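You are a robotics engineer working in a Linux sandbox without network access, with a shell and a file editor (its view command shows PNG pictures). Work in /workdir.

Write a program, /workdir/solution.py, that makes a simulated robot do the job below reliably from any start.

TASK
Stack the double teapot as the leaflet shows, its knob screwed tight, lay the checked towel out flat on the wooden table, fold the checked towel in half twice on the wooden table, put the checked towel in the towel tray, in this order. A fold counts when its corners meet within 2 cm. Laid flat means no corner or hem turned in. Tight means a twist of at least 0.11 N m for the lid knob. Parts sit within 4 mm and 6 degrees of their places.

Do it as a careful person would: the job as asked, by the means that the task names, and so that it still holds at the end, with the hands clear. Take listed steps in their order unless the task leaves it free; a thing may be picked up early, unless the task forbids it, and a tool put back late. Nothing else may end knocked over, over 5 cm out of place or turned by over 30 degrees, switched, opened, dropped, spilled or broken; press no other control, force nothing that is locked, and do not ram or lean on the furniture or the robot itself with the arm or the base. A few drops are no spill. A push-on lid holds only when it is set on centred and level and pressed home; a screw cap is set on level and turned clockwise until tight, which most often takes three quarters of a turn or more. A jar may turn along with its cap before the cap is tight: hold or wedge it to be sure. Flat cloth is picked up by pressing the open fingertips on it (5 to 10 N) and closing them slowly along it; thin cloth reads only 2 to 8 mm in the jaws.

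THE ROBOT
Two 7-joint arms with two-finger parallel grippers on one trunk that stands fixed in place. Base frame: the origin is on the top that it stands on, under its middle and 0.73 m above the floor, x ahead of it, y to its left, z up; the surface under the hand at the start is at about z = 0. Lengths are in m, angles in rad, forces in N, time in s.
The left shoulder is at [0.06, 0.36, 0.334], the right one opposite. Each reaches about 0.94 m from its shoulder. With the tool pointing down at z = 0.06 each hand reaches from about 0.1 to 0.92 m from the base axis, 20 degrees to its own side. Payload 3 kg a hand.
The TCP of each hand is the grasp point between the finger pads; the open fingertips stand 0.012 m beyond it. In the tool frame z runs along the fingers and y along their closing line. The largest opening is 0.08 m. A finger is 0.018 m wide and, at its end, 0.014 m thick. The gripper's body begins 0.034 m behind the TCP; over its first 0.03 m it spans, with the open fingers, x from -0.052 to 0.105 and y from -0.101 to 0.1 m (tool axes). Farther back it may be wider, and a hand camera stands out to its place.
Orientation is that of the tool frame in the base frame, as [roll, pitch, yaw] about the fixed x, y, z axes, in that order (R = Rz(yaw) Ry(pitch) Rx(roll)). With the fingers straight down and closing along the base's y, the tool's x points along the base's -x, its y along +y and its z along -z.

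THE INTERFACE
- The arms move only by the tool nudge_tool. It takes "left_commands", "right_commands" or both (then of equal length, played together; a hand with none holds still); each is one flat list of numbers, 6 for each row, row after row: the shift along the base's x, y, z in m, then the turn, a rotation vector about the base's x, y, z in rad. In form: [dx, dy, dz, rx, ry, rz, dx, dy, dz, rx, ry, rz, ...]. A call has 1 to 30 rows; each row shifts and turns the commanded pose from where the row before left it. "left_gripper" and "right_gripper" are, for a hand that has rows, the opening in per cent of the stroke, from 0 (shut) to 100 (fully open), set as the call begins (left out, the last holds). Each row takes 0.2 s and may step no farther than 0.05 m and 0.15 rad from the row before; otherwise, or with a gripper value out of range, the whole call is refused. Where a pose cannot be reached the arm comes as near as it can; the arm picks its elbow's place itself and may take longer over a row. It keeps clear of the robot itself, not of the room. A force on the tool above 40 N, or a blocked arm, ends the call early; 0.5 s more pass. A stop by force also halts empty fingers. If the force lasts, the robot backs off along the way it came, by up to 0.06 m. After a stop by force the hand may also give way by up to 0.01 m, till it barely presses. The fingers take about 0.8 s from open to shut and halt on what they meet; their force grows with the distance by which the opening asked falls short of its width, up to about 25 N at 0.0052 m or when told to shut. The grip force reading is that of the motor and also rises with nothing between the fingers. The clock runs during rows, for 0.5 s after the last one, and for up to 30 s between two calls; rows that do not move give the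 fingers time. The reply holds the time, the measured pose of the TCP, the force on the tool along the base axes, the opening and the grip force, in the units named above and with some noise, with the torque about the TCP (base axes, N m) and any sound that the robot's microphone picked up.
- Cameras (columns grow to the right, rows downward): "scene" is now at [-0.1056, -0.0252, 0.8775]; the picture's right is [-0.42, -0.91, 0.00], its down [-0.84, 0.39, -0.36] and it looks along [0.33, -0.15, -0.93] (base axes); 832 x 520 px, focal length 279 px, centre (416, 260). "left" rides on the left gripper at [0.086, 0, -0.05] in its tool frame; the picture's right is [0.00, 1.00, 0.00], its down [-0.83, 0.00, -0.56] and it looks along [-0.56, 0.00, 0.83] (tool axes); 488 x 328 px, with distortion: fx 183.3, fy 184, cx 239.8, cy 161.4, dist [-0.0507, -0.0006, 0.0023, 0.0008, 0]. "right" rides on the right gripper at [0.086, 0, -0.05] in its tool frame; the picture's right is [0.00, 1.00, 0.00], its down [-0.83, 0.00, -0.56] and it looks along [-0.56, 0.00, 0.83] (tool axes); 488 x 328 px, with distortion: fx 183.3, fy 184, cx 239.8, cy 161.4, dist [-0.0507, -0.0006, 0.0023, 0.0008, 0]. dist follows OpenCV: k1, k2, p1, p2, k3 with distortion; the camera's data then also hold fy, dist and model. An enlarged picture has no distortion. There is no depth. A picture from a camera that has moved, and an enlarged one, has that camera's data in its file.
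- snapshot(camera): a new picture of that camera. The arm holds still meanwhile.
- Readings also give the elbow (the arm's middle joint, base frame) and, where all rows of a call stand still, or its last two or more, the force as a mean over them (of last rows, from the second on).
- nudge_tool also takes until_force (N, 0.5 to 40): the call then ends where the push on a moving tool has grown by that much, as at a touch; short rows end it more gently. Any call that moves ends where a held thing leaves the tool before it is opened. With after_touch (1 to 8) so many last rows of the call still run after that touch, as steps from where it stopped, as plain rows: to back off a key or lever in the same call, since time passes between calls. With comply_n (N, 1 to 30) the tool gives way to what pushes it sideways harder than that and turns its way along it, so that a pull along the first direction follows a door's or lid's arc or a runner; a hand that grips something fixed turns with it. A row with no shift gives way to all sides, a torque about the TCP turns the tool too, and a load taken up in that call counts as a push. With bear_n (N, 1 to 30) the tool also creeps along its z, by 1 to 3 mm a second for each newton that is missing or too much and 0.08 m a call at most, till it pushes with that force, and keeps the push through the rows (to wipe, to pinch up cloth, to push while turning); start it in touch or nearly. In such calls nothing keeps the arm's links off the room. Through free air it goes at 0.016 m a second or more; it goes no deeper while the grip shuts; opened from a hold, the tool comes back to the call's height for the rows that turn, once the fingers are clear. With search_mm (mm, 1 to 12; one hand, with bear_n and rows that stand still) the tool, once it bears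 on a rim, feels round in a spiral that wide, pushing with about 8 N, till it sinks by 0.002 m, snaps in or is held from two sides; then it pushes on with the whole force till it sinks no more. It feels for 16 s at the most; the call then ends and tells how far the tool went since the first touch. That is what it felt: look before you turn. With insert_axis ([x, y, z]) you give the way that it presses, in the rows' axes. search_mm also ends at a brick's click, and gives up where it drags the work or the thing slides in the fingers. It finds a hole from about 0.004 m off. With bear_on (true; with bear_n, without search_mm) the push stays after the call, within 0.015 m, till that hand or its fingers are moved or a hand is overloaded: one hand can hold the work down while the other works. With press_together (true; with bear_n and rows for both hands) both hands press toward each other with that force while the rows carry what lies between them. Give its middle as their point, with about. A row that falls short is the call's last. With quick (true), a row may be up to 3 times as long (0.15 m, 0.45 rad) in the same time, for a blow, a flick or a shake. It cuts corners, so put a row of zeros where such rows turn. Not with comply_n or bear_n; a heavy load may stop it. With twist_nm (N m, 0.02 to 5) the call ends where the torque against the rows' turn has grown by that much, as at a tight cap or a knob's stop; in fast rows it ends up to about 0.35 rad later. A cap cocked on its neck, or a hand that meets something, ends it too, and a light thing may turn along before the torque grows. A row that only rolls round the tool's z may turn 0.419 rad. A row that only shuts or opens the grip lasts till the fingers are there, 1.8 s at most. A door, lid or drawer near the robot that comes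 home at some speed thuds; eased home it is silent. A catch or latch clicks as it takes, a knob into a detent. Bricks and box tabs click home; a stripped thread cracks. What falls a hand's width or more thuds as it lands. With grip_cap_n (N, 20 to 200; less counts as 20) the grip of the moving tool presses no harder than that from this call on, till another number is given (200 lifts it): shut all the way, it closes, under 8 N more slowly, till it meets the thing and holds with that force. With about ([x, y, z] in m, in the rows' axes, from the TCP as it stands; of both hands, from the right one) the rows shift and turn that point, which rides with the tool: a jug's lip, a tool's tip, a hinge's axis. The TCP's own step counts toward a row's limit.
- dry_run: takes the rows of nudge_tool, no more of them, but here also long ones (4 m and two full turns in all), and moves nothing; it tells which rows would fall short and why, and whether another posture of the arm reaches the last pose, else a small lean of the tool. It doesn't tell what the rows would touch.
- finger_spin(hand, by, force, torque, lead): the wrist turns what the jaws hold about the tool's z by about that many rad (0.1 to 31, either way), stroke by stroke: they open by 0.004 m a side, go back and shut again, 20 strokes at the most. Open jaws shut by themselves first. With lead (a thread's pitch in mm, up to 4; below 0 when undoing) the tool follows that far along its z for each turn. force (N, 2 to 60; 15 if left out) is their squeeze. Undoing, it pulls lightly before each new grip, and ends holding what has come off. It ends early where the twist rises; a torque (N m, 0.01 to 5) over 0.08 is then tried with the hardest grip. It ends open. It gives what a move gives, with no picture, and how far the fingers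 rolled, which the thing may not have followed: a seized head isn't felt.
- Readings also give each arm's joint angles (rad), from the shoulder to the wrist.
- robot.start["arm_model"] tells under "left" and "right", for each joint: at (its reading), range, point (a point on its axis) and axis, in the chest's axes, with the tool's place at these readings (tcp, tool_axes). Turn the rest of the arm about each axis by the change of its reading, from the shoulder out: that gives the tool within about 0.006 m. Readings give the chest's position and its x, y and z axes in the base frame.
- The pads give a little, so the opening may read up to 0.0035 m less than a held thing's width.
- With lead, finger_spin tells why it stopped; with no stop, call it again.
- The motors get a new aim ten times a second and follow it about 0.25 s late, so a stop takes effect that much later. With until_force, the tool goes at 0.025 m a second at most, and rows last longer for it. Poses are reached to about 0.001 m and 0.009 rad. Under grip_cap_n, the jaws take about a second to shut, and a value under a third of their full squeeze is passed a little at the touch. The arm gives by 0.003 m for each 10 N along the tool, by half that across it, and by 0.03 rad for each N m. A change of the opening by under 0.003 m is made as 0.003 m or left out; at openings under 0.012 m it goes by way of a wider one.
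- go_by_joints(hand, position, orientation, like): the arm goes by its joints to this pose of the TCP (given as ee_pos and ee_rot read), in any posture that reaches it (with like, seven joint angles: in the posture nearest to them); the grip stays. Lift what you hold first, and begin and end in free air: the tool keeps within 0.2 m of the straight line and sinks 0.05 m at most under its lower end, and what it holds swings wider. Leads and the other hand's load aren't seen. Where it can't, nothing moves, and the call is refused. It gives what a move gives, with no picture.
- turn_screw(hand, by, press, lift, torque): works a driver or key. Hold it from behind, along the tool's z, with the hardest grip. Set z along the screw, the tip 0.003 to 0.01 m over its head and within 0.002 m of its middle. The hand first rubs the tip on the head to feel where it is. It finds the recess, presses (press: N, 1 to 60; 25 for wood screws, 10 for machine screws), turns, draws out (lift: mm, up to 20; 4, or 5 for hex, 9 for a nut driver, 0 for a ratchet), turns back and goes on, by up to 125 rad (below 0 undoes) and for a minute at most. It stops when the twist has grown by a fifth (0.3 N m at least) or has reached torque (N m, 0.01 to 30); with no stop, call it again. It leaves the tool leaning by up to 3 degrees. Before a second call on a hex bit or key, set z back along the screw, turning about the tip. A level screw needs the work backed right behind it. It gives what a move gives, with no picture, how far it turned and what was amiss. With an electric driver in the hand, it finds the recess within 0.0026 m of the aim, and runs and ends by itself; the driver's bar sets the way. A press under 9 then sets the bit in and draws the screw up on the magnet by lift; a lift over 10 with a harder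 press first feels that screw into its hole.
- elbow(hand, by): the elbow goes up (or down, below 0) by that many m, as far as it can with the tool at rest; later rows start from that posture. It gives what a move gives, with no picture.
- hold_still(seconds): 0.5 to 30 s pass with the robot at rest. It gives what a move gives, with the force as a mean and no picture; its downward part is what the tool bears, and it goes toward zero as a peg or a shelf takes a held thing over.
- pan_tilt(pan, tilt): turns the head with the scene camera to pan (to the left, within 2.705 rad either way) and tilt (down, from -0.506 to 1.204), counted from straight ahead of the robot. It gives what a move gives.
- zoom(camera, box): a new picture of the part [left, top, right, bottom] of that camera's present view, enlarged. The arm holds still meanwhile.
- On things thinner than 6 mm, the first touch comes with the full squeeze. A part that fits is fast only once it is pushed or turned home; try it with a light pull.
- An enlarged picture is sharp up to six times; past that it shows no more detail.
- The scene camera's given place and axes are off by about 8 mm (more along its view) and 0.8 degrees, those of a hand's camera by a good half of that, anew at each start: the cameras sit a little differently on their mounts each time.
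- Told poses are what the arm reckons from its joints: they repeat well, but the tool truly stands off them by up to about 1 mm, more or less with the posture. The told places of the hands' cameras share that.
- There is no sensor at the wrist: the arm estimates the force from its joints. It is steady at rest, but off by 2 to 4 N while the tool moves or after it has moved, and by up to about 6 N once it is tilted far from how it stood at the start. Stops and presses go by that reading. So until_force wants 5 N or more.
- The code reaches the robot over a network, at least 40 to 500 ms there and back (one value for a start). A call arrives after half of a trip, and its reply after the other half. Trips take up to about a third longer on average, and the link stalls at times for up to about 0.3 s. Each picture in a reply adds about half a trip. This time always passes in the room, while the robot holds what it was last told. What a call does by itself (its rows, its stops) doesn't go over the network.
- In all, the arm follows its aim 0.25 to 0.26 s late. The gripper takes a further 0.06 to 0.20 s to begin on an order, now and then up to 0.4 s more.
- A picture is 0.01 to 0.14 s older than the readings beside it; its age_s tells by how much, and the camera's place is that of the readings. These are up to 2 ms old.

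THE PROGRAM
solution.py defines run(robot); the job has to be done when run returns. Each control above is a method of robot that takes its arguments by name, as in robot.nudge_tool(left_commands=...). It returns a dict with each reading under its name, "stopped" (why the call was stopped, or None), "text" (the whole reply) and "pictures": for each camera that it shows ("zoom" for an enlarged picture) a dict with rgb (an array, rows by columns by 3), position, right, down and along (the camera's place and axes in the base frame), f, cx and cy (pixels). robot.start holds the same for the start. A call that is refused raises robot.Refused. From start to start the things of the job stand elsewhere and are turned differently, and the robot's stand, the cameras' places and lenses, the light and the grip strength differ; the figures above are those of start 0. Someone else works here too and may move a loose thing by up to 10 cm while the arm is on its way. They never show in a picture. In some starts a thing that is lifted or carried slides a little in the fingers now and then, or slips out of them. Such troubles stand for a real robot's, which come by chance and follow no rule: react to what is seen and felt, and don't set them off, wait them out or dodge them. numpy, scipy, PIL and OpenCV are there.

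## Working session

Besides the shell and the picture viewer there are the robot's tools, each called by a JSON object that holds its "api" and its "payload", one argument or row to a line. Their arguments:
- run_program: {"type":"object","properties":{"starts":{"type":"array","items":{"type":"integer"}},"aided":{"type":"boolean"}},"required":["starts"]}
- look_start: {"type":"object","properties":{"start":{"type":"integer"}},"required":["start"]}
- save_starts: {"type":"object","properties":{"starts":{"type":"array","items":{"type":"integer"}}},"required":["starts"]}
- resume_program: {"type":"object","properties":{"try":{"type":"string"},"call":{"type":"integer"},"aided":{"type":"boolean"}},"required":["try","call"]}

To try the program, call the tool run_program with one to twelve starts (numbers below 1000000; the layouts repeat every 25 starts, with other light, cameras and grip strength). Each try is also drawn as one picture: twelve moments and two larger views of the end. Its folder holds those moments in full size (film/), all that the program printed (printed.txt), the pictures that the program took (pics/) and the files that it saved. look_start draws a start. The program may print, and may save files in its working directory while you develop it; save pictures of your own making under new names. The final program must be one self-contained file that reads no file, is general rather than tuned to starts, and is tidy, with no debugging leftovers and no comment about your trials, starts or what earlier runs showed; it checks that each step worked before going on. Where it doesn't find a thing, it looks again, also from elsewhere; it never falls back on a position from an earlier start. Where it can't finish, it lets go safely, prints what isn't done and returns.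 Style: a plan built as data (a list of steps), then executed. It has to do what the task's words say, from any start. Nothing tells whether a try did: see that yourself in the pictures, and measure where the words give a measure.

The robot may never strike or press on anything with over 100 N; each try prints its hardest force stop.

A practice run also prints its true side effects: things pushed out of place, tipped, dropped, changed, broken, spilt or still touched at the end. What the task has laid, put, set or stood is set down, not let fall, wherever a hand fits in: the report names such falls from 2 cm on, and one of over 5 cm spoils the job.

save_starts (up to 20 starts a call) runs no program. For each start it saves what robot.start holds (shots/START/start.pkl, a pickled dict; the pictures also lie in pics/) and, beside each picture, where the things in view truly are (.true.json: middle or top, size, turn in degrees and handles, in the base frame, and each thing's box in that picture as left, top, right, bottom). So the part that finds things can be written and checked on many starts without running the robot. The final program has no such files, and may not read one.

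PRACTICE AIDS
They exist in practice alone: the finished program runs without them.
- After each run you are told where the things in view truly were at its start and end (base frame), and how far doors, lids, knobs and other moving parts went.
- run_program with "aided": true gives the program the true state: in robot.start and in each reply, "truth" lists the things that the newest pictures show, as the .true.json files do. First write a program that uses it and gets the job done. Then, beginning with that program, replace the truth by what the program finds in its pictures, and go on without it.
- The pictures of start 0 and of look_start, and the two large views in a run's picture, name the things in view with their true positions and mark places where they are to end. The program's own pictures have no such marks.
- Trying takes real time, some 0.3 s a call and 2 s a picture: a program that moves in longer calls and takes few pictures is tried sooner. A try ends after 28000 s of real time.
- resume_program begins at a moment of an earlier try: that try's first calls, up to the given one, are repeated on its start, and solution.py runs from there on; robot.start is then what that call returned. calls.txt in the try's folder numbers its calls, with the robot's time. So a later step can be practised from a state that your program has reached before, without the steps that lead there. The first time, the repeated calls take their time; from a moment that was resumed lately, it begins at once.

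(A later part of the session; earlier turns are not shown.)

```bash
cd /workdir; cat src/m_towel.py; cat src/z_plan.py
```

```text
# ---------------------------------------------------------------- the towel

def lane(scene):
    """How far along the table the middle of the free strip between tray and board lies."""
    along, kettle = scene.table.along, scene.things[KETTLE].p
    last = kettle @ along - KETTLE.radius - 0.011
    first = last - 0.4 if scene.tray is None else (carry(scene.tray, TRAY_RIM) @ along).max()
    return min((first + last) / 2, last - 0.205)


def in_lane(scene, back, height):
    """The point of the lane that is so far back from the table's edge."""
    return lane(scene) * scene.table.along + (scene.table.edge - back) * scene.table.out + UP * height


def look_at_towel(scene, reach=0.25):
    scene.outline = see_towel(scene, reach)
    return scene.outline.quadrangle(scene.table.along)


def is_rectangle(scene, corners, width, depth, slack=0.016):
    return np.abs(sides_of(corners) - [width, depth] * 2).max() < slack and scene.outline.misfit(corners) < 0.022


def hem_grip(scene, side, ends, points):
    """A grip across the hem at its left (0) or right (1) corner, or None if that side's hand cannot work there."""
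    outward, inward = level(ends[side] - ends[1 - side]), np.cross(level(ends[1] - ends[0]), UP)
    options = (grip_at(ends[side] + 0.015 * inward - 0.016 * outward, outward, rad(lean)) for lean in (0, 8, 15, 23, 30))
    return next((grip for grip in options if workable(scene, scene.arms[side], grip, points)), None)


def swing_corner(scene, side, ends, points):
    """Slides one corner of the hem about the other to where its hand can take it; gives the corners' new places."""
    outward, inward = level(ends[side] - ends[1 - side]), np.cross(level(ends[1] - ends[0]), UP)
    pivot = ends[1 - side]

    def swung(pose, angle):
        return Pose(pivot + (pose.p - pivot) @ turned(angle).T, turned(angle) @ pose.R)

    presses = [grip_at(ends[side] + 0.018 * inward - 0.05 * outward, camera, rad(lean)) for lean in (0, -8) for camera in (inward, -inward)]
    presses += [grip_at(ends[side] + 0.05 * inward - 0.04 * outward, outward, rad(lean)) for lean in (15, 23, 30)]
    for angle in sorted(rad(np.arange(-34.5, 35, 3)), key=abs):
        places = [swung(Pose(ends, np.eye(3)), angle - spare * np.sign(angle)).p for spare in (0, rad(4))]
        if all(hem_grip(scene, side, place, points) for place in places):
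            for press in presses:
                if all(workable(scene, scene.right, pose, points) for pose in (press, swung(press, angle))):
                    slide(scene, scene.right, press, swung(press, angle))
                    return places[0]
    raise Trouble("the towel's hem is out of reach")


def take_hem(scene):
    """Takes a short side of the towel by its corners."""
    table, outline, points = scene.table, scene.outline, scene.obstacles()
    hems = [outline.quadrangle(table.along)[[3, 2]]] if outline.area > 0.9 * LONG * SHORT else []
    hems = [ends for ends in hems + outline.hems() if level(ends[1] - ends[0]) @ (table.along - table.out) > 0.4]
    if not hems:
        raise Trouble("no short side of the towel lies open")
    ends = hems[0]
    for _ in range(4):
        grips = [hem_grip(scene, side, ends, points) for side in (0, 1)]
        if None not in grips:
            grips = dict(zip(scene.arms, grips))
            approach(scene, grips)
            return pinch(scene, grips)
        ends = swing_corner(scene, grips.index(None), ends, points)
        look_at_towel(scene)
        ends = np.array([scene.outline.corner_near(end) for end in ends])
    raise Trouble("the towel's hem is out of reach")


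def lay_flat(scene):
    """Hangs the towel from a short side and lays it out toward the table's edge."""
    table = scene.table
    if scene.towel is None:
        scene.towel = in_lane(scene, 0.2, 0)
    if is_rectangle(scene, look_at_towel(scene), SHORT, LONG):
        return
    take_hem(scene)
    hold = Hold(scene, scene.arms, slack=0.002)
    halfway = unit(hold.way + table.out)
    hold.move((in_lane(scene, 0.13, 0.2), halfway), (in_lane(scene, 0.06, 0.41), table.out, 10), speed=0.15)
    hold.drape(in_lane(scene, 0.055, 0.045), table.out, LONG - 0.015, (35, -10), speed=0.12)
    let_lie(scene, scene.arms, 0.07, 0.02 * table.out)
    scene.towel = in_lane(scene, 0.22, 0)
    if not is_rectangle(scene, look_at_towel(scene), SHORT, LONG):
        raise Trouble("the towel does not lie flat")


TUNE = dict(skew=0.0, bias=0.001, drag1=0.04, inset=0.018, in_l=0.025, drag2=0.06, lean2=25, wl=0.07, wr=0.07, lean=12, lift=0.035, aside=-0.002, slack2=0.0, crease=None)


def fold_once(scene):
    """Lifts the flat towel by the middles of its long sides and lays it down doubled."""
    table, arms = scene.table, scene.arms
    corners = scene.outline.quadrangle(table.along)
    lengthwise = level(corners[2] + corners[3] - corners[0] - corners[1])
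    ends = (corners[:2] + corners[[3, 2]]) / 2 + np.outer([TUNE["bias"] + TUNE["skew"], TUNE["bias"] - TUNE["skew"]], lengthwise)
    across = level(ends[1] - ends[0])
    grips = {arm: grip_at(end + side * 0.014 * across, -across) for arm, end, side in zip(arms, ends, (1, -1))}
    approach(scene, grips)
    pinch(scene, grips, 1, 0.0015)
    hold = Hold(scene, arms)
    hold.move((at_height(hold.middle, 0.22), hold.way), speed=0.1)
    hold.drape(in_lane(scene, 0.05, 0.025), table.out, LONG / 2, (20, 0), TUNE["drag1"])
    let_lie(scene, arms, PINCH)
    scene.towel = in_lane(scene, 0.13, 0)
    if not is_rectangle(scene, look_at_towel(scene, 0.19), SHORT + 0.01, LONG / 2, 0.02):
        raise Trouble("the first fold is not neat")


def fold_twice(scene):
    """Lifts the doubled towel by its middle line, first at the crease so that both layers arch, and lays it down in four."""
    table, arms = scene.table, scene.arms
    corners = scene.outline.quadrangle(table.along)
    hem, crease = corners[:2].mean(0) + TUNE["aside"] * table.along, corners[2:].mean(0)
    if TUNE["crease"] is not None:
        crease = TUNE["crease"](hem, crease)
    outward = level(crease - hem)
    lean = rad(-TUNE["lean"])
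    grips = {scene.left: grip_at(crease - TUNE["in_l"] * outward, outward, lean), scene.right: grip_at(hem + TUNE["inset"] * outward, -outward, lean)}
    approach(scene, grips, TUNE["wl"])
    peek(scene.right)
    scene.right.set_gap(TUNE["wr"])
    press_on(scene.right, grips[scene.right], 3)
    pinch(scene, {scene.left: grips[scene.left]}, 3, 0.0015)
    persist(scene.left.go, shifted(grips[scene.left], UP * TUNE["lift"]), speed=0.06)
    peek(scene.right)
    pinch(scene, {scene.right: grips[scene.right]}, 3, 0.0015)
    peek(scene.right)
    scene.rig.follow({arm: [Pose(at_height(grips[arm].p, 0.07), grips[arm].R)] for arm in arms}, speed=0.06)
    hold = Hold(scene, arms, slack=TUNE["slack2"])
    hold.move((at_height(hold.middle, 0.18), hold.way), speed=0.08)
    peek(scene.right)
    end = at_height(hold.middle + 0.075 * hold.way, 0.028)
    hold.drape(end, hold.way, SHORT / 2 - 0.01, (TUNE["lean2"], 0), TUNE["drag2"], speed=0.06)
    let_lie(scene, arms, PINCH)
    scene.towel = at_height(end - 0.07 * hold.way, 0)
    if not is_rectangle(scene, look_at_towel(scene, 0.14), 0.15, 0.2, 0.02):
        raise Trouble("the second fold is not neat")


def peek(arm):
    pass


def note(grips):
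    pass


# ---------------------------------------------------------------- the plan

Step = namedtuple("Step", "name action arguments tries")
PLAN = [
    Step("find the things", survey, (), 3),
    Step("move parts that would be hard to reach", clear_the_way, (), 4),
    Step("set the teapot on the kettle", stack, (TEAPOT,), 5),
    Step("put the strainer in the teapot", stack, (STRAINER,), 5),
    Step("put the lid on the strainer", stack, (LID,), 5),
    Step("put the collar on the stud", stack, (COLLAR,), 5),
    Step("put the knob on the stud", stack, (KNOB,), 5),
    Step("screw the knob tight", screw_knob, (), 2),
]


def back_off(scene):
    """Draws the hands up from whatever went wrong; empty fingers open first."""
    for arm in (scene.right, scene.left):
        if arm.pose.p[2] < 0.3:
            if not holds(arm):
                arm.set_gap(min(arm.gap + 0.015, STROKE))
            arm.go(within_reach(arm, shifted(arm.pose, -0.04 * arm.pose.R[:, 2])), speed=0.1)


def let_go(scene):
    """Sets down what is still held."""
    if holds(scene.right):
        kind = scene.right.load.kind
        set_down(scene, [goal for place in free_places(scene, kind, scene.things) for goal in spun(place)])


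def succeeds(scene, name, action, *arguments):
    try:
        action(scene, *arguments)
    except (Trouble, scene.rig.robot.Refused) as trouble:
        print("%s: %s" % (name, trouble))
        return False
    return True


def carry_out(scene, step):
    for _ in range(step.tries):
        if succeeds(scene, step.name, step.action, *step.arguments):
            return True
        succeeds(scene, "back off", back_off)
    return False


def run(robot):
    scene = Scene(robot)
    for index, step in enumerate(PLAN):
        if not carry_out(scene, step):
            succeeds(scene, "let go", let_go)
            print("Not done: " + "; ".join(later.name for later in PLAN[index:]))
            return
    print("The job is done.")
```

```bash
cd /workdir; cat dev/x_t.py dev/x_e.py; cat mx lg; cat src/k_outline.py
```

```text
# ---- towel harness
_L={0: [0.5923, 0.0338, 0.3231], 1: [0.6083, -0.0785, 0.3212], 2: [0.4851, -0.0084, 0.3271], 3: [0.6003, -0.0188, 0.306], 4: [0.6047, 0.0371, 0.3303], 5: [0.4834, -0.0389, 0.3798], 6: [0.6394, 0.0254, 0.3905], 7: [0.5347, 0.0123, 0.3251], 8: [0.5367, -0.0232, 0.3087], 9: [0.5669, 0.0525, 0.3565], 10: [0.557, -0.0549, 0.3454], 11: [0.5328, 0.0478, 0.3874], 12: [0.5755, 0.0202, 0.2984], 13: [0.6123, 0.01, 0.343], 14: [0.4835, -0.0402, 0.3624], 15: [0.6558, 0.0258, 0.3743], 16: [0.6169, -0.0519, 0.2944], 17: [0.5571, -0.0508, 0.3551], 18: [0.5583, -0.0457, 0.3456], 19: [0.5971, -0.0014, 0.3179], 20: [0.5279, -0.0221, 0.2838], 21: [0.4845, 0.0264, 0.3851], 22: [0.5513, -0.0948, 0.3177], 23: [0.4846, 0.0174, 0.3115], 24: [0.5566, -0.0557, 0.3205]}
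def which(robot): return min(_L,key=lambda s:np.linalg.norm(np.array(_L[s])-robot.start['left_ee_pos']))
def ts(p):
    T=_S[0].table; return str(np.round(np.asarray(p)@np.array([T.along,T.out,UP]).T*1000).astype(int).tolist()).replace(' ','')
def truth(): return np.array(_TR['checked towel']['own_corners'])
def spread(C): return int(1000*max(norm(a-b) for a in C for b in C))
def _look(r,sc,*a):
    m='%.4f %s mis %.0f c%d'%(sc.outline.area,np.round(1000*sides_of(r)).astype(int),1000*sc.outline.misfit(r),_N[0])
    if 'checked towel' in _TR:
        C=truth(); A=sc.outline.area
        if A>0.09: m+=' open %s top %s z %s'%(_TR['checked towel']['lies_open'],_TR['checked towel']['top_z'],(1000*C[[0,3],2]).astype(int))
        elif norm(C[0]-C[1])<0.08 and norm(C[0]-C[3])>0.2: m+=' F1 %s %s hem %s'%(ts(C[0]-C[1]),ts(C[3]-C[2]),ts(r[:2].mean(0)-C.mean(0)))
        elif spread(C)<250: m+=' F2 %d %s'%(spread(C),ts(C-r[norm(r-C.mean(0)).argmin()]))
    if sc.outline.area>0.075 or 'F' in m or sc.outline.area<0.05: log('  see',m)
_wrap('look_at_towel',_look)
_wrap('pinch',lambda r,sc,g,*a:log('  pinch',*['%s %.1f %s'%(a.name[0],1000*a.gap,a.noted) for a in g]))
def note(g):
    for a in g: a.noted='(F%.0f t%.2f)'%(a.reading('wrist_force')[2],np.degrees(a.pose.R[2,1]))
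_wrap('slide',lambda r,sc,a,g,goal,*k:log('  slide',ts(goal.p-g.p),'checked towel' in _TR and len(sc.outline.points)<520 and 0 or ''))
def peek(a): a.rig.call('zoom',camera=a.name,box=[120,110,360,271])
def quick_survey(sc):
    PARTS.clear(); survey(sc); T=sc.table
    if 0: log('edge err %.0f facing %.1f'%(1000*(T.edge-np.array(_TR['wooden table']['top'])@T.out-0.395),np.degrees(T.facing)+90-_TR['wooden table']['yaw']),'tray',sc.tray is not None and ts(sc.tray.p-at_height(_TR['towel tray'].get('top',_TR['towel tray'].get('centre')),0)),'leaflet',sc.leaflet is not None)
    sc.right.go(within_reach(sc.right,Pose(at_height(sc.right.pose.p,0.3),sc.right.pose.R))); sc.things=finished_stack(sc)
def to_tray(sc,kind,w=0.05,out=0.01,tilt=6,zend=0.045,drag=0.015):
    t=_TR['towel tray']; sc.tray=Pose(at_height(t.get('top',t.get('centre')),0),turned(rad(t['yaw']-90+90))); arm,T=sc.right,sc.table; Q=sc.outline.quadrangle(T.along); mid=Q.mean(0)
    point={'A':Q[0],'B':Q[1:3].mean(0),'D':Q[2]}[kind]; way=level(point-mid); length=2*norm(point-mid)
    cam=max((np.cross(UP,way)*s for s in (1,-1)),key=lambda c:-abs(arm.roll(grip_at(point,c)))); th=rad(tilt)
    grip=Pose(at_height(point-way*(w/2-out-0.012*np.sin(th)),0.012+(w/2+0.014)*np.sin(th)),tool_rot(bearing(cam),leaning(-way,th)))
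    sc.travel(arm,shifted(grip,UP*0.04),gap=w); press_on(arm,grip,3); z=arm.pose.p[2]; peek(arm)
    for k in range(1,6): persist(arm.nudge,-way*w/10-UP*w/10*np.sin(th)*(k<5),2,gap=w*(1-k/5))
    persist(arm.set_gap,0); peek(arm); log('  scoop',kind,'dz %.1f gap %.1f'%(1000*(z-grip.p[2]),1000*arm.gap))
    hold=Hold(sc,[arm],way); R=turned(wrap(2*(bearing(sc.tray.R[:,0])-bearing(Q[1]+Q[2]-Q[0]-Q[3])))/2)
    hold.move((at_height(mid+0.3*(point-mid),length+0.03),way),speed=0.08); peek(arm); log('  hang',spread(truth()),ts(truth()-arm.pose.p))
    end=at_height(sc.tray.p+R@(point-mid-0.025*way),zend); way=R@way
    hold.move((at_height(end-way*length,length+0.04),way)); hold.drape(end,way,length-0.015,drag=drag,speed=0.06); peek(arm)
    let_lie(sc,[arm],0.04); sc.towel=sc.tray.p; Q=look_at_towel(sc,0.17); log('  in tray',(1000*carry(inverse(sc.tray),Q)[:,:2]).round().tolist())
def fake_scene(robot,n=None):
    """scene from the truth of start n (< 25); calibrates the camera unless an earlier run did"""
    n=which(robot) if n is None else n; w=_W[n]; sc=Scene(robot); sc.n=n; P=lambda k,z=0,a=0:Pose(at_height(w[k],z),turned(rad(w[k][2]+a)))
    tb=sc.table=Table.__new__(Table); f=rad(w['table'][2]-90); tb.facing=f; tb.out,tb.along=heading(f),heading(f-np.pi/2); tb.edge=P('table').p@tb.out+0.395
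    sc.board=P('board',0,-90); l=P('leaflet',0,-90); sc.leaflet=shifted(l,l.R@[0.0965,0,0]); sc.tray=P('tray'); k=P('kettle',BOARD_TOP); sc.things[KETTLE]=shifted(k,0.0017*k.R[:,0])
    if n in _M: sc.right.mount,sc.right.wood=np.array(_M[n][0]),np.array(_M[n][1])
    else:
        sc.travel(sc.left,PARKED,gap=STROKE); sc.travel(sc.right,overhead(sc,in_lane(sc,0.25,0)),gap=STROKE); look(sc.right); calibrate(sc)
        __import__('json').dump([sc.right.mount.tolist(),sc.right.wood.tolist()],open('mount.json','w'))
        sc.right.go(within_reach(sc.right,Pose(at_height(sc.right.pose.p,0.3),sc.right.pose.R)))
    for kind in HANDLING: sc.things[kind]=seat_of(kind,sc.things)
    sc.towel=in_lane(sc,0.2,0); return sc
def tiny(sc,at=None,r=0.2):
    P=getattr(sc,'cam',None) or sc.rig.call('snapshot',camera='scene')['pictures']['scene']; sc.cam=P
    d=(sc.towel if at is None else at)-np.array(P['position']); z=d@P['along']; u=P['f']*(d@P['right'])/z+P['cx']; v=P['f']*(d@P['down'])/z+P['cy']; r=P['f']*r/z
    sc.rig.call('zoom',camera='scene',box=[int(x) for x in (max(u-1.6*r,0),max(v-r,0),u+1.6*r,v+r)]); return truth()
def one_hand_fold(sc,share=0.5,aside=0.0,w=0.05,drag=0.06,lean=25):
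    T,a=sc.table,sc.right; Q=sc.outline.quadrangle(T.along); hem,crease=Q[:2].mean(0),Q[2:].mean(0); out=level(crease-hem); way=np.cross(out,UP)
    g=grip_at(hem+share*(crease-hem)+aside*way,-out); sc.travel(a,shifted(g,UP*0.03),gap=w); peek(a); pinch(sc,{a:g},2,0.0015); peek(a)
    hold=Hold(sc,[a],way); hold.move((at_height(hold.middle,0.18),way),speed=0.08); peek(a); log('  hang',ts(tiny(sc,a.pose.p-0.07*UP)-a.pose.p))
    end=at_height(hold.middle+0.075*way,0.028); hold.drape(end,way,SHORT/2,(lean,0),drag,speed=0.06); let_lie(sc,[a],w)
    sc.towel=at_height(end-0.07*way,0); look_at_towel(sc,0.14)

def resumed(robot):
    n={95:17,126:3,91:0,124:22}[int(round(robot.start['t']))]; sc=fake_scene(robot,n); sc.towel=in_lane(sc,0.13,0); look_at_towel(sc,0.19); return sc
def run(robot):
    sc=resumed(robot)
    TUNE.update({17:dict(),3:dict(inset=0.04),0:dict(wr=0.05),22:dict(inset=0.04,wr=0.05)}[sc.n])
    TUNE['crease']=lambda hem,crease: crease if abs(sides_of(sc.outline.quadrangle(sc.table.along))[2]-0.303)<0.01 else sc.outline.quadrangle(sc.table.along)[3]+0.151*sc.table.along
    succeeds(sc,'fold2',fold_twice)
#!/bin/bash
cd /workdir; python dev/gen.py; ./mk dev/x_dbg.py dev/x_state.py dev/x_t.py "$@" dev/x_e.py
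#!/bin/bash
# lg RUN [width]: logs of a run
for d in /workdir/runs/$1_start*; do echo "-- $(basename $d)"; cut -c1-${2:-200} $d/log.txt; done
# ---------------------------------------------------------------- seeing the towel

LONG, SHORT = 0.392, 0.292
STEP = 0.002


class Outline:
    """The towel's border, anticlockwise in even steps, as far as a view shows it."""

    def __init__(self, view, middle, reach, cell=0.0015, height=0.003):
        axis = np.arange(-reach, reach, cell)
        points = at_height(middle, height) + np.stack(np.meshgrid(axis, axis, [0.0]), -1)[:, :, 0]
        checks = grown(view.paint("check", points), -0.002 / cell)
        mask = view.paint("cloth", points) & grown(checks, 0.03 / cell)
        for cells in (-1, 3, -2):
            mask = grown(mask, cells * round(0.0015 / cell))
        mask = largest(mask)
        if mask.sum() * cell ** 2 < 0.001:
            raise Trouble("the towel is not in view")
        border = max(cv2.findContours(mask.astype(np.uint8), cv2.RETR_EXTERNAL, cv2.CHAIN_APPROX_NONE)[0], key=len)[::-1, 0]
        line = gaussian_filter1d(points[border[:, 1], border[:, 0]] * [1, 1, 0], 0.002 / cell, axis=0, mode="wrap")
        run = np.r_[0, np.cumsum(norm(np.diff(line, axis=0)))]
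        picks = np.searchsorted(run, np.arange(0, run[-1], STEP))
        clear = grown(np.pad(view.sees(points)[1:-1, 1:-1], 1), -0.005 / cell)
        self.points, self.seen = line[picks], clear[border[picks, 1], border[picks, 0]]
        self.area, self.middle = cv2.contourArea(border) * cell ** 2, points[mask].mean(0) * [1, 1, 0]

    def between(self, first, last):
        return np.roll(self.points, -first, 0)[:(last - first) % len(self.points)]

    def tip(self, index):
        """The corner near a point of the border: where the lines of its two legs cross."""
        legs = [self.points[(index + side * np.arange(4, 20)) % len(self.points)] for side in (1, -1)]
        (a, u), (b, v) = [(leg.mean(0), unit(leg[8:].mean(0) - leg[:8].mean(0))) for leg in legs]
        crossing = np.cross(u, v)[2]
        return a + u * np.cross(b - a, v)[2] / crossing if crossing > 0.5 else self.points[index]

    def farthest(self, direction):
        return int(np.where(self.seen, self.points @ direction, -np.inf).argmax())

    def corners(self):
        """Where the border turns sharply outward."""
        ahead, behind = (unit(np.roll(self.points, -side * 18, 0) - self.points) for side in (1, -1))
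        angles = np.arctan2(np.cross(ahead, behind)[:, 2], (ahead * behind).sum(1)) % (2 * np.pi)
        return np.flatnonzero((angles == minimum_filter1d(angles, 36, mode="wrap")) & (angles < rad(118)) & self.seen)

    def corner_near(self, point):
        tips = [self.tip(index) for index in self.corners()]
        if not tips or norm(tips - point).min() > 0.04:
            raise Trouble("a corner of the towel is not where it should be")
        return tips[norm(tips - point).argmin()]

    def hems(self):
        """The short sides that lie stretched out, smoothest first, each as its two corners in clockwise order."""
        found = []
        for first, last in itertools.permutations(self.corners(), 2):
            ends, points = np.array([self.tip(last), self.tip(first)]), self.between(first, last)
            roughness = np.cross(unit(ends[1] - ends[0]), points - ends[0])[:, 2].std()
            if abs(norm(ends[1] - ends[0]) - SHORT) < 0.025 and roughness < 0.006:
                found.append((roughness + 0.2 * abs(norm(ends[1] - ends[0]) - SHORT), ends))
        return [ends for _, ends in sorted(found, key=lambda hem: hem[0])]

    def quadrangle(self, along):
        """The four corners, anticlockwise from the one that lies back along the direction and to its right."""
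        angle = rad(cv2.minAreaRect(self.points[:, :2].astype(np.float32))[2])
        angle = bearing(along) + wrap(4 * (angle - bearing(along))) / 4
        return np.array([self.tip(self.farthest(heading(angle + rad(45 + 90 * i)))) for i in (2, 3, 0, 1)])

    def misfit(self, corners):
        """How far the border is from the figure with these corners, and the corners from the border."""
        sides = np.min([segment_distance(self.points, a, b) for a, b in zip(corners, np.roll(corners, 1, 0))], axis=0)
        return max(sides.max(), cKDTree(self.points).query(corners)[0].max())

    def still_lies(self, arm, point):
        """Whether the arm's camera shows cloth and bare table round the point where the outline has them."""
        spots = at_height(point, 0.003) + sheet([-0.07, -0.07, 0], [0.14, 0, 0], [0, 0.14, 0], 0.005)
        view, border = look(arm, spots), self.points[:, :2].astype(np.float32)
        spots = spots[view.sees(spots)]
        depths = np.array([cv2.pointPolygonTest(border, spot[:2].tolist(), True) for spot in spots])
        bare = view.paint("wood", spots)
        return (bare & (depths > 0.008)).sum() + (view.paint("check", spots) & (depths < -0.022)).sum() < 10


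def sides_of(corners):
    """The lengths of a quadrangle's sides, from its first corner on."""
    return norm(np.roll(corners, -1, 0) - corners)


def see_towel(scene, reach=0.25):
    """The towel's whole outline from above; also looks for it where it is not expected."""
    table = scene.table
    scene.travel(scene.left, PARKED, gap=STROKE)
    places = [scene.towel + a * table.along + b * table.out for a, b in ((0, 0), (-0.2, 0), (0.1, -0.15))]
    for height in (0.24 + reach / 2, 0.46, 0.46, 0.46):
        scene.travel(scene.right, overhead(scene, scene.towel, height), gap=STROKE)
        view = look_at_patch(scene, scene.towel, reach, reach)
        try:
            outline = Outline(view, scene.towel, 1.4 * reach)
        except Trouble:
            places.append(places.pop(0))
            scene.towel, reach = places[0], 0.35
            continue
        scene.towel, reach = outline.middle, max(reach, 0.3)
        if outline.seen.all():
            return outline
    raise Trouble("the towel is not wholly in view")
```

```bash
cd /workdir; cat src/a_geom.py src/b_arm.py src/g_scene.py
```

```text
import itertools
from collections import namedtuple

import cv2
import numpy as np
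from scipy.ndimage import gaussian_filter1d, minimum_filter1d
from scipy.optimize import least_squares
from scipy.spatial import cKDTree
from scipy.spatial.transform import Rotation

# ---------------------------------------------------------------- geometry

UP = np.array([0.0, 0.0, 1.0])
Pose = namedtuple("Pose", "p R")
rad = np.radians


class Trouble(Exception):
    """A step did not work out and may be tried again."""


def norm(v):
    return np.linalg.norm(v, axis=-1)


def unit(v):
    v = np.asarray(v, float)
    return v / np.maximum(norm(v), 1e-12)[..., None]


def wrap(angle):
    return (angle + np.pi) % (2 * np.pi) - np.pi


def heading(angle):
    angle = np.asarray(angle, float)
    return np.stack([np.cos(angle), np.sin(angle), 0 * angle], -1)


def bearing(v):
    return np.arctan2(v[..., 1], v[..., 0])


def at_height(p, z):
    return np.array([p[0], p[1], z])


def turn(rotvec):
    return Rotation.from_rotvec(rotvec).as_matrix()


def turned(angle):
    return turn(UP * angle)


def rotvec(R):
    return Rotation.from_matrix(R).as_rotvec()


def angle_between(a, b):
    return np.arctan2(norm(np.cross(a, b)), np.dot(a, b))


def swing(a, b):
    """The least rotation that takes direction a to direction b."""
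    return turn(unit(np.cross(a, b)) * angle_between(a, b))


def tool_rot(yaw, pointing=-UP):
    """Tool axes with the camera side toward yaw, leaned so that the fingers point as given."""
    c, s = np.cos(yaw), np.sin(yaw)
    return swing(-UP, pointing) @ np.array([[c, s, 0], [s, -c, 0], [0, 0, -1.0]])


def tool_yaw(R):
    return bearing(swing(R[:, 2], -UP) @ R[:, 0])


def compose(a, b):
    return Pose(a.p + a.R @ b.p, a.R @ b.R)


def inverse(a):
    return Pose(-a.R.T @ a.p, a.R.T)


def shifted(pose, by):
    return Pose(pose.p + by, pose.R)


def about(pose, pivot, R):
    """The pose turned about a point, with both the point and the turn given in its own frame."""
    return compose(pose, Pose(pivot - R @ pivot, R))


def carry(pose, points):
    return pose.p + np.asarray(points) @ pose.R.T


# ---------------------------------------------------------------- arms

UPPER_ARM, FOREARM, WRIST_BACK, WRIST_SIDE = 0.3266, 0.3928, 0.207, 0.088
STROKE = 0.08


class Rig:
    """The robot with its latest readings."""

    def __init__(self, robot):
        self.robot = robot
        self.state = dict(robot.start)
        self.left, self.right = Arm(self, "left", rad(135)), Arm(self, "right", rad(225))

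    def call(self, control, **arguments):
        reply = getattr(self.robot, control)(**arguments)
        self.state.update(reply)
        return reply

    def play(self, rows, gap=None, **options):
        """Plays rows, given by arm. Tells whether a stop that was asked for ended them."""
        count = len(next(iter(rows.values())))
        for part in np.array_split(np.arange(count), (count + 29) // 30):
            arguments = dict(options)
            for arm, own in rows.items():
                arguments[arm.name + "_commands"] = np.asarray(own, float)[part].ravel().tolist()
                if gap is not None:
                    arguments[arm.name + "_gripper"] = float(np.clip(100 * gap / STROKE, 0, 100))
            stopped = self.call("nudge_tool", **arguments)["stopped"]
            if stopped and ("as was asked" in stopped or "by the amount" in stopped):
                return True
            if stopped:
                raise Trouble(stopped)
        return False

    def follow(self, paths, speed=0.22, **options):
        """Moves arms together through their poses, easing in and out at each."""
        rows = {arm: [] for arm in paths}
        last = {arm: arm.pose for arm in paths}
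        for goals in zip(*paths.values()):
            legs = {arm: arm.leg(last[arm], goal) for arm, goal in zip(paths, goals)}
            for arm, own in paced(legs, speed).items():
                rows[arm] += own
            last = dict(zip(paths, goals))
        self.play(rows, **options)
        for arm, goal in last.items():
            if norm(arm.pose.p - goal.p) > 0.015:
                raise Trouble("the %s arm falls short" % arm.name)


def row_between(a, b):
    return np.r_[b.p - a.p, rotvec(b.R @ a.R.T)]


def paced(legs, speed):
    """Rows for legs (functions from 0..1 to poses) that start and end slowly."""
    effort = 0.0
    for leg in legs.values():
        poses = [leg(u) for u in np.linspace(0, 1, 9)]
        steps = np.array([row_between(a, b) for a, b in zip(poses, poses[1:])])
        effort = max(effort, 8 * norm(steps[:, :3]).max() / (0.2 * speed), 8 * norm(steps[:, 3:]).max() / 0.14)
    for count in itertools.count(1):
        shares = np.minimum(0.5 * np.minimum(np.arange(1, count + 1), np.arange(count, 0, -1)), 1.0)
        if shares.sum() >= effort:
            break
    marks = np.r_[0, np.cumsum(shares) / shares.sum()]
    poses = {arm: [leg(u) for u in marks] for arm, leg in legs.items()}
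    return {arm: [row_between(a, b) for a, b in zip(own, own[1:])] for arm, own in poses.items()}


class Arm:
    def __init__(self, rig, name, middle_yaw):
        self.rig, self.name, self.middle_yaw = rig, name, middle_yaw
        self.shoulder = np.array(rig.state["chest position"]) + rig.state["arm_model"][name]["point"][0]
        self.mount, self.wood, self.load = np.zeros(6), None, None

    def reading(self, key):
        return np.array(self.rig.state[self.name + "_" + key], float)

    @property
    def pose(self):
        return Pose(self.reading("ee_pos"), Rotation.from_euler("xyz", self.reading("ee_rot")).as_matrix())

    @property
    def gap(self):
        return float(self.reading("finger_gap"))

    def azimuth(self, p):
        return bearing(p - self.shoulder)

    def radius(self, p):
        return norm((p - self.shoulder)[:2])

    def roll(self, pose):
        """How far the last joint stands from the middle of its range."""
        return wrap(tool_yaw(pose.R) - self.azimuth(pose.p) - self.middle_yaw)

    def joints(self, pose):
        """Elbow and wrist for a pose, and how far the wrist is from the shoulder."""
        outward = unit(np.cross(pose.R[:, 2], heading(self.azimuth(pose.p) - np.pi / 2))) * -1
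        wrist = pose.p - WRIST_BACK * pose.R[:, 2] - WRIST_SIDE * outward
        span, along = norm(wrist - self.shoulder), unit(wrist - self.shoulder)
        run = min((UPPER_ARM ** 2 - FOREARM ** 2 + span ** 2) / (2 * span), UPPER_ARM)
        rise = np.sqrt(max(UPPER_ARM ** 2 - run ** 2, 0))
        return self.shoulder + run * along + rise * unit(UP - along[2] * along), wrist, span

    def strain(self, pose):
        """1 where the arm would be stretched too far, -1 where it would be cramped or its elbow swing far back, else 0."""
        elbow, _, span = self.joints(pose)
        return int(span > 0.712) - int(span < 0.215 or (elbow - self.shoulder) @ heading(self.azimuth(pose.p)) < -0.165)

    def reaches(self, pose):
        return not self.strain(pose) and abs(self.roll(pose)) < rad(152)

    def leg(self, a, b):
        """The way between two poses: straight if short, else round the shoulder."""
        start, sweep = self.azimuth(a.p), wrap(self.azimuth(b.p) - self.azimuth(a.p))
        yaw, spin = tool_yaw(a.R), sweep + self.roll(b) - self.roll(a)
        near = min(self.radius(a.p), self.radius(b.p))
        curved = self.radius((a.p + b.p) / 2) < min(near, 0.36) - 0.01

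        def pose_at(u):
            p = a.p + u * (b.p - a.p)
            if curved:
                reach = self.radius(a.p) + u * (self.radius(b.p) - self.radius(a.p))
                p = at_height(self.shoulder + reach * heading(start + u * sweep), p[2])
            return Pose(p, tool_rot(yaw + u * spin, unit((1 - u) * a.R[:, 2] + u * b.R[:, 2])))

        return pose_at

    def go(self, *poses, **options):
        return self.rig.follow({self: poses}, **options)

    def nudge(self, by, count=1, spin=0.0, rest=0, **options):
        rows = [np.r_[np.asarray(by) / count, UP * spin / count]] * count + [np.zeros(6)] * rest
        return self.rig.play({self: rows}, **options)

    def set_gap(self, gap):
        self.nudge(0 * UP, gap=gap)
        return self.gap


# ---------------------------------------------------------------- what stands where, and ways round it

def box_distance(points, low, high):
    beyond = np.maximum(low - points, points - high)
    return norm(np.maximum(beyond, 0)) + np.minimum(beyond.max(-1), 0)


def segment_distance(points, a, b):
    share = np.clip((points - a) @ (b - a) / ((b - a) @ (b - a) + 1e-12), 0, 1)
    return norm(points - a - share[:, None] * (b - a))


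def within_reach(arm, pose):
    """The pose, drawn toward the shoulder or pushed from it till the arm reaches it."""
    step = -0.008 * arm.strain(pose) * heading(arm.azimuth(pose.p))
    for _ in range(40):
        if not arm.strain(pose):
            break
        pose = shifted(pose, step)
    return pose


class Scene:
    """The robot and all that it knows of the table."""

    def __init__(self, robot):
        self.rig = Rig(robot)
        self.left, self.right = self.arms = self.rig.left, self.rig.right
        self.table = self.board = self.leaflet = self.tray = self.towel = self.outline = None
        self.things, self.stacked = {}, [KETTLE]

    def obstacles(self, things=None, without=()):
        """Points on all that stands on the table."""
        things = self.things if things is None else things
        solids = [(pose, kind.solid) for kind, pose in things.items() if kind not in without]
        solids += [(self.leaflet, LEAFLET_SOLID), (self.tray, TRAY_RIM)]
        return np.vstack([-UP] + [carry(pose, points) for pose, points in solids if pose is not None])

    def off_board(self, points):
        """How far points are outside the board's outline."""
        if self.board is None:
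            return np.ones(points.shape[:-1])
        return box_distance(carry(inverse(self.board), points)[..., :2], -BOARD_HALF, BOARD_HALF)

    def headroom(self, tool, gap):
        """How far the fingers, and the rest of the hand, are above table and board."""
        corners = carry(tool, np.array([box(*corner) for corner in hand_boxes(gap)]))
        heights = (corners[..., 2] - BOARD_TOP * (self.off_board(corners) < 0.003)).min(1)
        return heights[:4].min(), heights[4:].min()

    def room(self, arm, tool, gap, points):
        """The least distance from the hand and the arm to the points."""
        elbow, wrist, _ = arm.joints(tool)
        knuckle = tool.p - WRIST_BACK * tool.R[:, 2]
        links = min(segment_distance(points, a, b).min() - radius
                    for a, b, radius in ((knuckle, wrist, 0.065), (wrist, elbow, 0.07), (elbow, arm.shoulder, 0.08)))
        local = carry(inverse(tool), points[norm(points - tool.p) < 0.25])
        hand = box_distance(local[:, None], *hand_boxes(gap).transpose(1, 0, 2)).min(initial=0.1)
        return min(links, hand, wrist[2] - 0.08, self.headroom(tool, gap)[1])

    def travel(self, arm, goal, **options):
        """Moves the arm to the goal by the lowest way that is clear, also for what it holds."""
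        points, gap = self.obstacles(), max(arm.gap, options.get("gap", 0))
        tree, ways = cKDTree(points), []

        def room(tool):
            held = 1.0 if arm.load is None else tree.query(carry(compose(tool, arm.load.pose), arm.load.kind.solid))[0].min()
            return min(held, self.room(arm, tool, gap, points))

        start = arm.pose
        ends = [(end.p, 0.7 * room(end) - 0.001) for end in (start, goal)]
        for height in (0, 0.12, 0.17, 0.22, 0.27, 0.32, 0.38):
            stops = [within_reach(arm, Pose(at_height(end.p, height), end.R)) for end in (start, goal) if height > end.p[2] + 0.01] + [goal]
            poses = [arm.leg(a, b)(u) for a, b in zip([start] + stops, stops)
                     for u in np.linspace(0, 1, 3 + int(norm(b.p - a.p) / 0.02 + abs(arm.roll(b) - arm.roll(a)) / 0.2))]
            slack = min(room(pose) - min([0.02] + [least + 0.15 * norm(pose.p - p) for p, least in ends]) for pose in poses)
            ways.append((slack, stops))
            if slack >= 0:
                break
        slack, stops = best(ways)[0]
        if slack < -0.012:
            raise Trouble("no clear way for the %s arm" % arm.name)
        arm.go(*stops, **options)
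```

```bash
cd /workdir; tail -3 runs/050_start3/calls.txt | cut -c1-150; tail -3 runs/051_start0/calls.txt | cut -c1-150; tail -2 runs/049_start17/calls.txt | cut -c1-150; cat dev/x_dbg.py; cat runs/050_start3/log.txt runs/051_start0/log.txt
```

```text
81 182.4 s nudge_tool
82 184.7 s nudge_tool
83 185.1 s zoom
69 142.9 s nudge_tool
70 145.0 s nudge_tool
71 145.1 s zoom
71 149.2 s nudge_tool
72 149.4 s zoom


# ---- development tracing
import time as _time, traceback as _tb
np.set_printoptions(precision=4, suppress=True, linewidth=170)
VERBOSE = 0
def print(*a): pass
_LOG = open('log.txt', 'w'); _S = []; _TR = {}
_NAMES = dict(kettle='enamel kettle', teapot='enamel teapot', strainer='tea strainer', lid='teapot lid', knob='lid knob', collar='knob collar')
def log(*a):
    __import__('builtins').print('%.0f' % float(_S[0].rig.state['t']) if _S else '', *a, file=_LOG, flush=True)
def _mm(v): return '(' + ' '.join('%.1f' % (1000 * x) for x in v) + ')'
def _err(kind, pose):
    t = _TR.get(_NAMES[kind.name])
    if not t: return ''
    d = carry(pose, kind.centre) - t['centre']
    if kind.limbs: d += heading(rad(t['yaw'])) * (0.003 if kind is TEAPOT else 0.0017)
    return 'err' + _mm(d) + ' tilt %.0f/%s' % (np.degrees(tilt_of(pose)), t['tilt'])
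_Scene_init = Scene.__init__
def _init(self, robot):
    if 'arm_model' not in robot.start:
        robot.start['arm_model'] = {'left': {'point': [[0.06, 0.36, 0]]}, 'right': {'point': [[0.06, -0.36, 0]]}}; robot.start['chest position'] = [0, 0, 0.334]
    _Scene_init(self, robot); _S.append(self)
Scene.__init__ = _init
_call = Rig.call; _N = [0, 0]
def _traced_call(self, control, **kw):
    r = _call(self, control, **kw); _N[0] += 1; _N[1] += control == 'zoom'
    for t in r.get('truth') or []: _TR[t['name']] = t
    extra = [x for x in r['text'].split('\n') if 'heard' in x or 'short' in x or 'reach' in x]
    if r['stopped'] and 'limit at 40' in r['stopped']: log('   spike',r['stopped'][8:28],_N[0])
    elif (r['stopped'] and 'as was asked' not in r['stopped']) or extra: log('   call', _N[0], str(r['stopped'])[8:80], [x[:10] + x[-90:] for x in extra], r.get('right_ee_pos'))
    return r
Rig.call = _traced_call
def _wrap(name, show):
    f = globals()[name]
    def g(*a, **k):
        t0 = _time.process_time(); r = f(*a, **k); m = show(r, *a, **k)
        if m: log(name, m, '[c%d p%d %.1fs]' % (_N[0], _N[1], _time.process_time() - t0))
        return r
    globals()[name] = g
if 0: _wrap('fit', lambda r, kind, poses, views, span, rise=1, *a, **k: None if span == 0.015 or span == 0.016 else '%s %.2f %s %s' % (kind.name, r[0], _mm(r[1].p), _err(kind, r[1])))
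if 0: _wrap('calibrate', lambda r, s: _mm(s.right.mount))
if 0: _wrap('detect', lambda r, kind, *a: kind.name + str([(round(float(q), 2), p.p[:2].round(3).tolist()) for q, p in r]))
_wrap('choose_grasp', lambda r, s, kind, pose, things, leans=0, *a, **k: None if leans == (0,) else kind.name + (' None' if r is None else ' lean %.0f tilt %.0f roll %.0f' % (np.degrees(angle_between(-r.R[:, 2], pose.R[:, 2])), np.degrees(angle_between(r.R[:, 2], -UP)), np.degrees(s.right.roll(r)))))
_wrap('pick', lambda r, s, kind, tool: 'gap %.4f' % s.right.gap)
_wrap('feel_way', lambda r, arm, g, *a, **k: '%s dz %.1f' % (r, 1000 * (arm.pose.p[2] - g.p[2])))
_wrap('set_down', lambda r, s, g: _mm(s.right.pose.p))
_wrap('seen_in_hand', lambda r, s, v: _err(s.right.load.kind, compose(s.right.pose, s.right.load.pose)))
_succeeds = succeeds
def succeeds(scene, name, action, *a):
    if VERBOSE: log('==', name, '[c%d]' % _N[0])
    def traced(*a):
        try: action(*a)
        except Trouble as t: log('TROUBLE', name, t, 'c%d' % _N[0]); raise
    return _succeeds(scene, name, traced, *a)
128   see 0.0596 [303 203 303 198] mis 8 c3 F1 [-12,-1,-2] [-11,6,1] hem [3,-3,-2]
150   pinch l 5.1 (F3 t-0.03)
158   pinch r 4.3 (F5 t-0.20)
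185   see 0.0306 [154 201 135 215] mis 15 c32 F2 30 [[-3,0,3],[9,2,5],[13,13,1],[3,30,2]]
93   see 0.0596 [300 202 308 200] mis 8 c3 F1 [-9,-1,-1] [-6,6,0] hem [2,-2,-2]
112   pinch l 8.4 (F4 t0.09)
122   pinch r 4.4 (F6 t-0.09)
145   see 0.0315 [159 194 153 204] mis 10 c32 F2 28 [[-2,-1,2],[12,0,5],[21,14,1],[2,26,1]]
```

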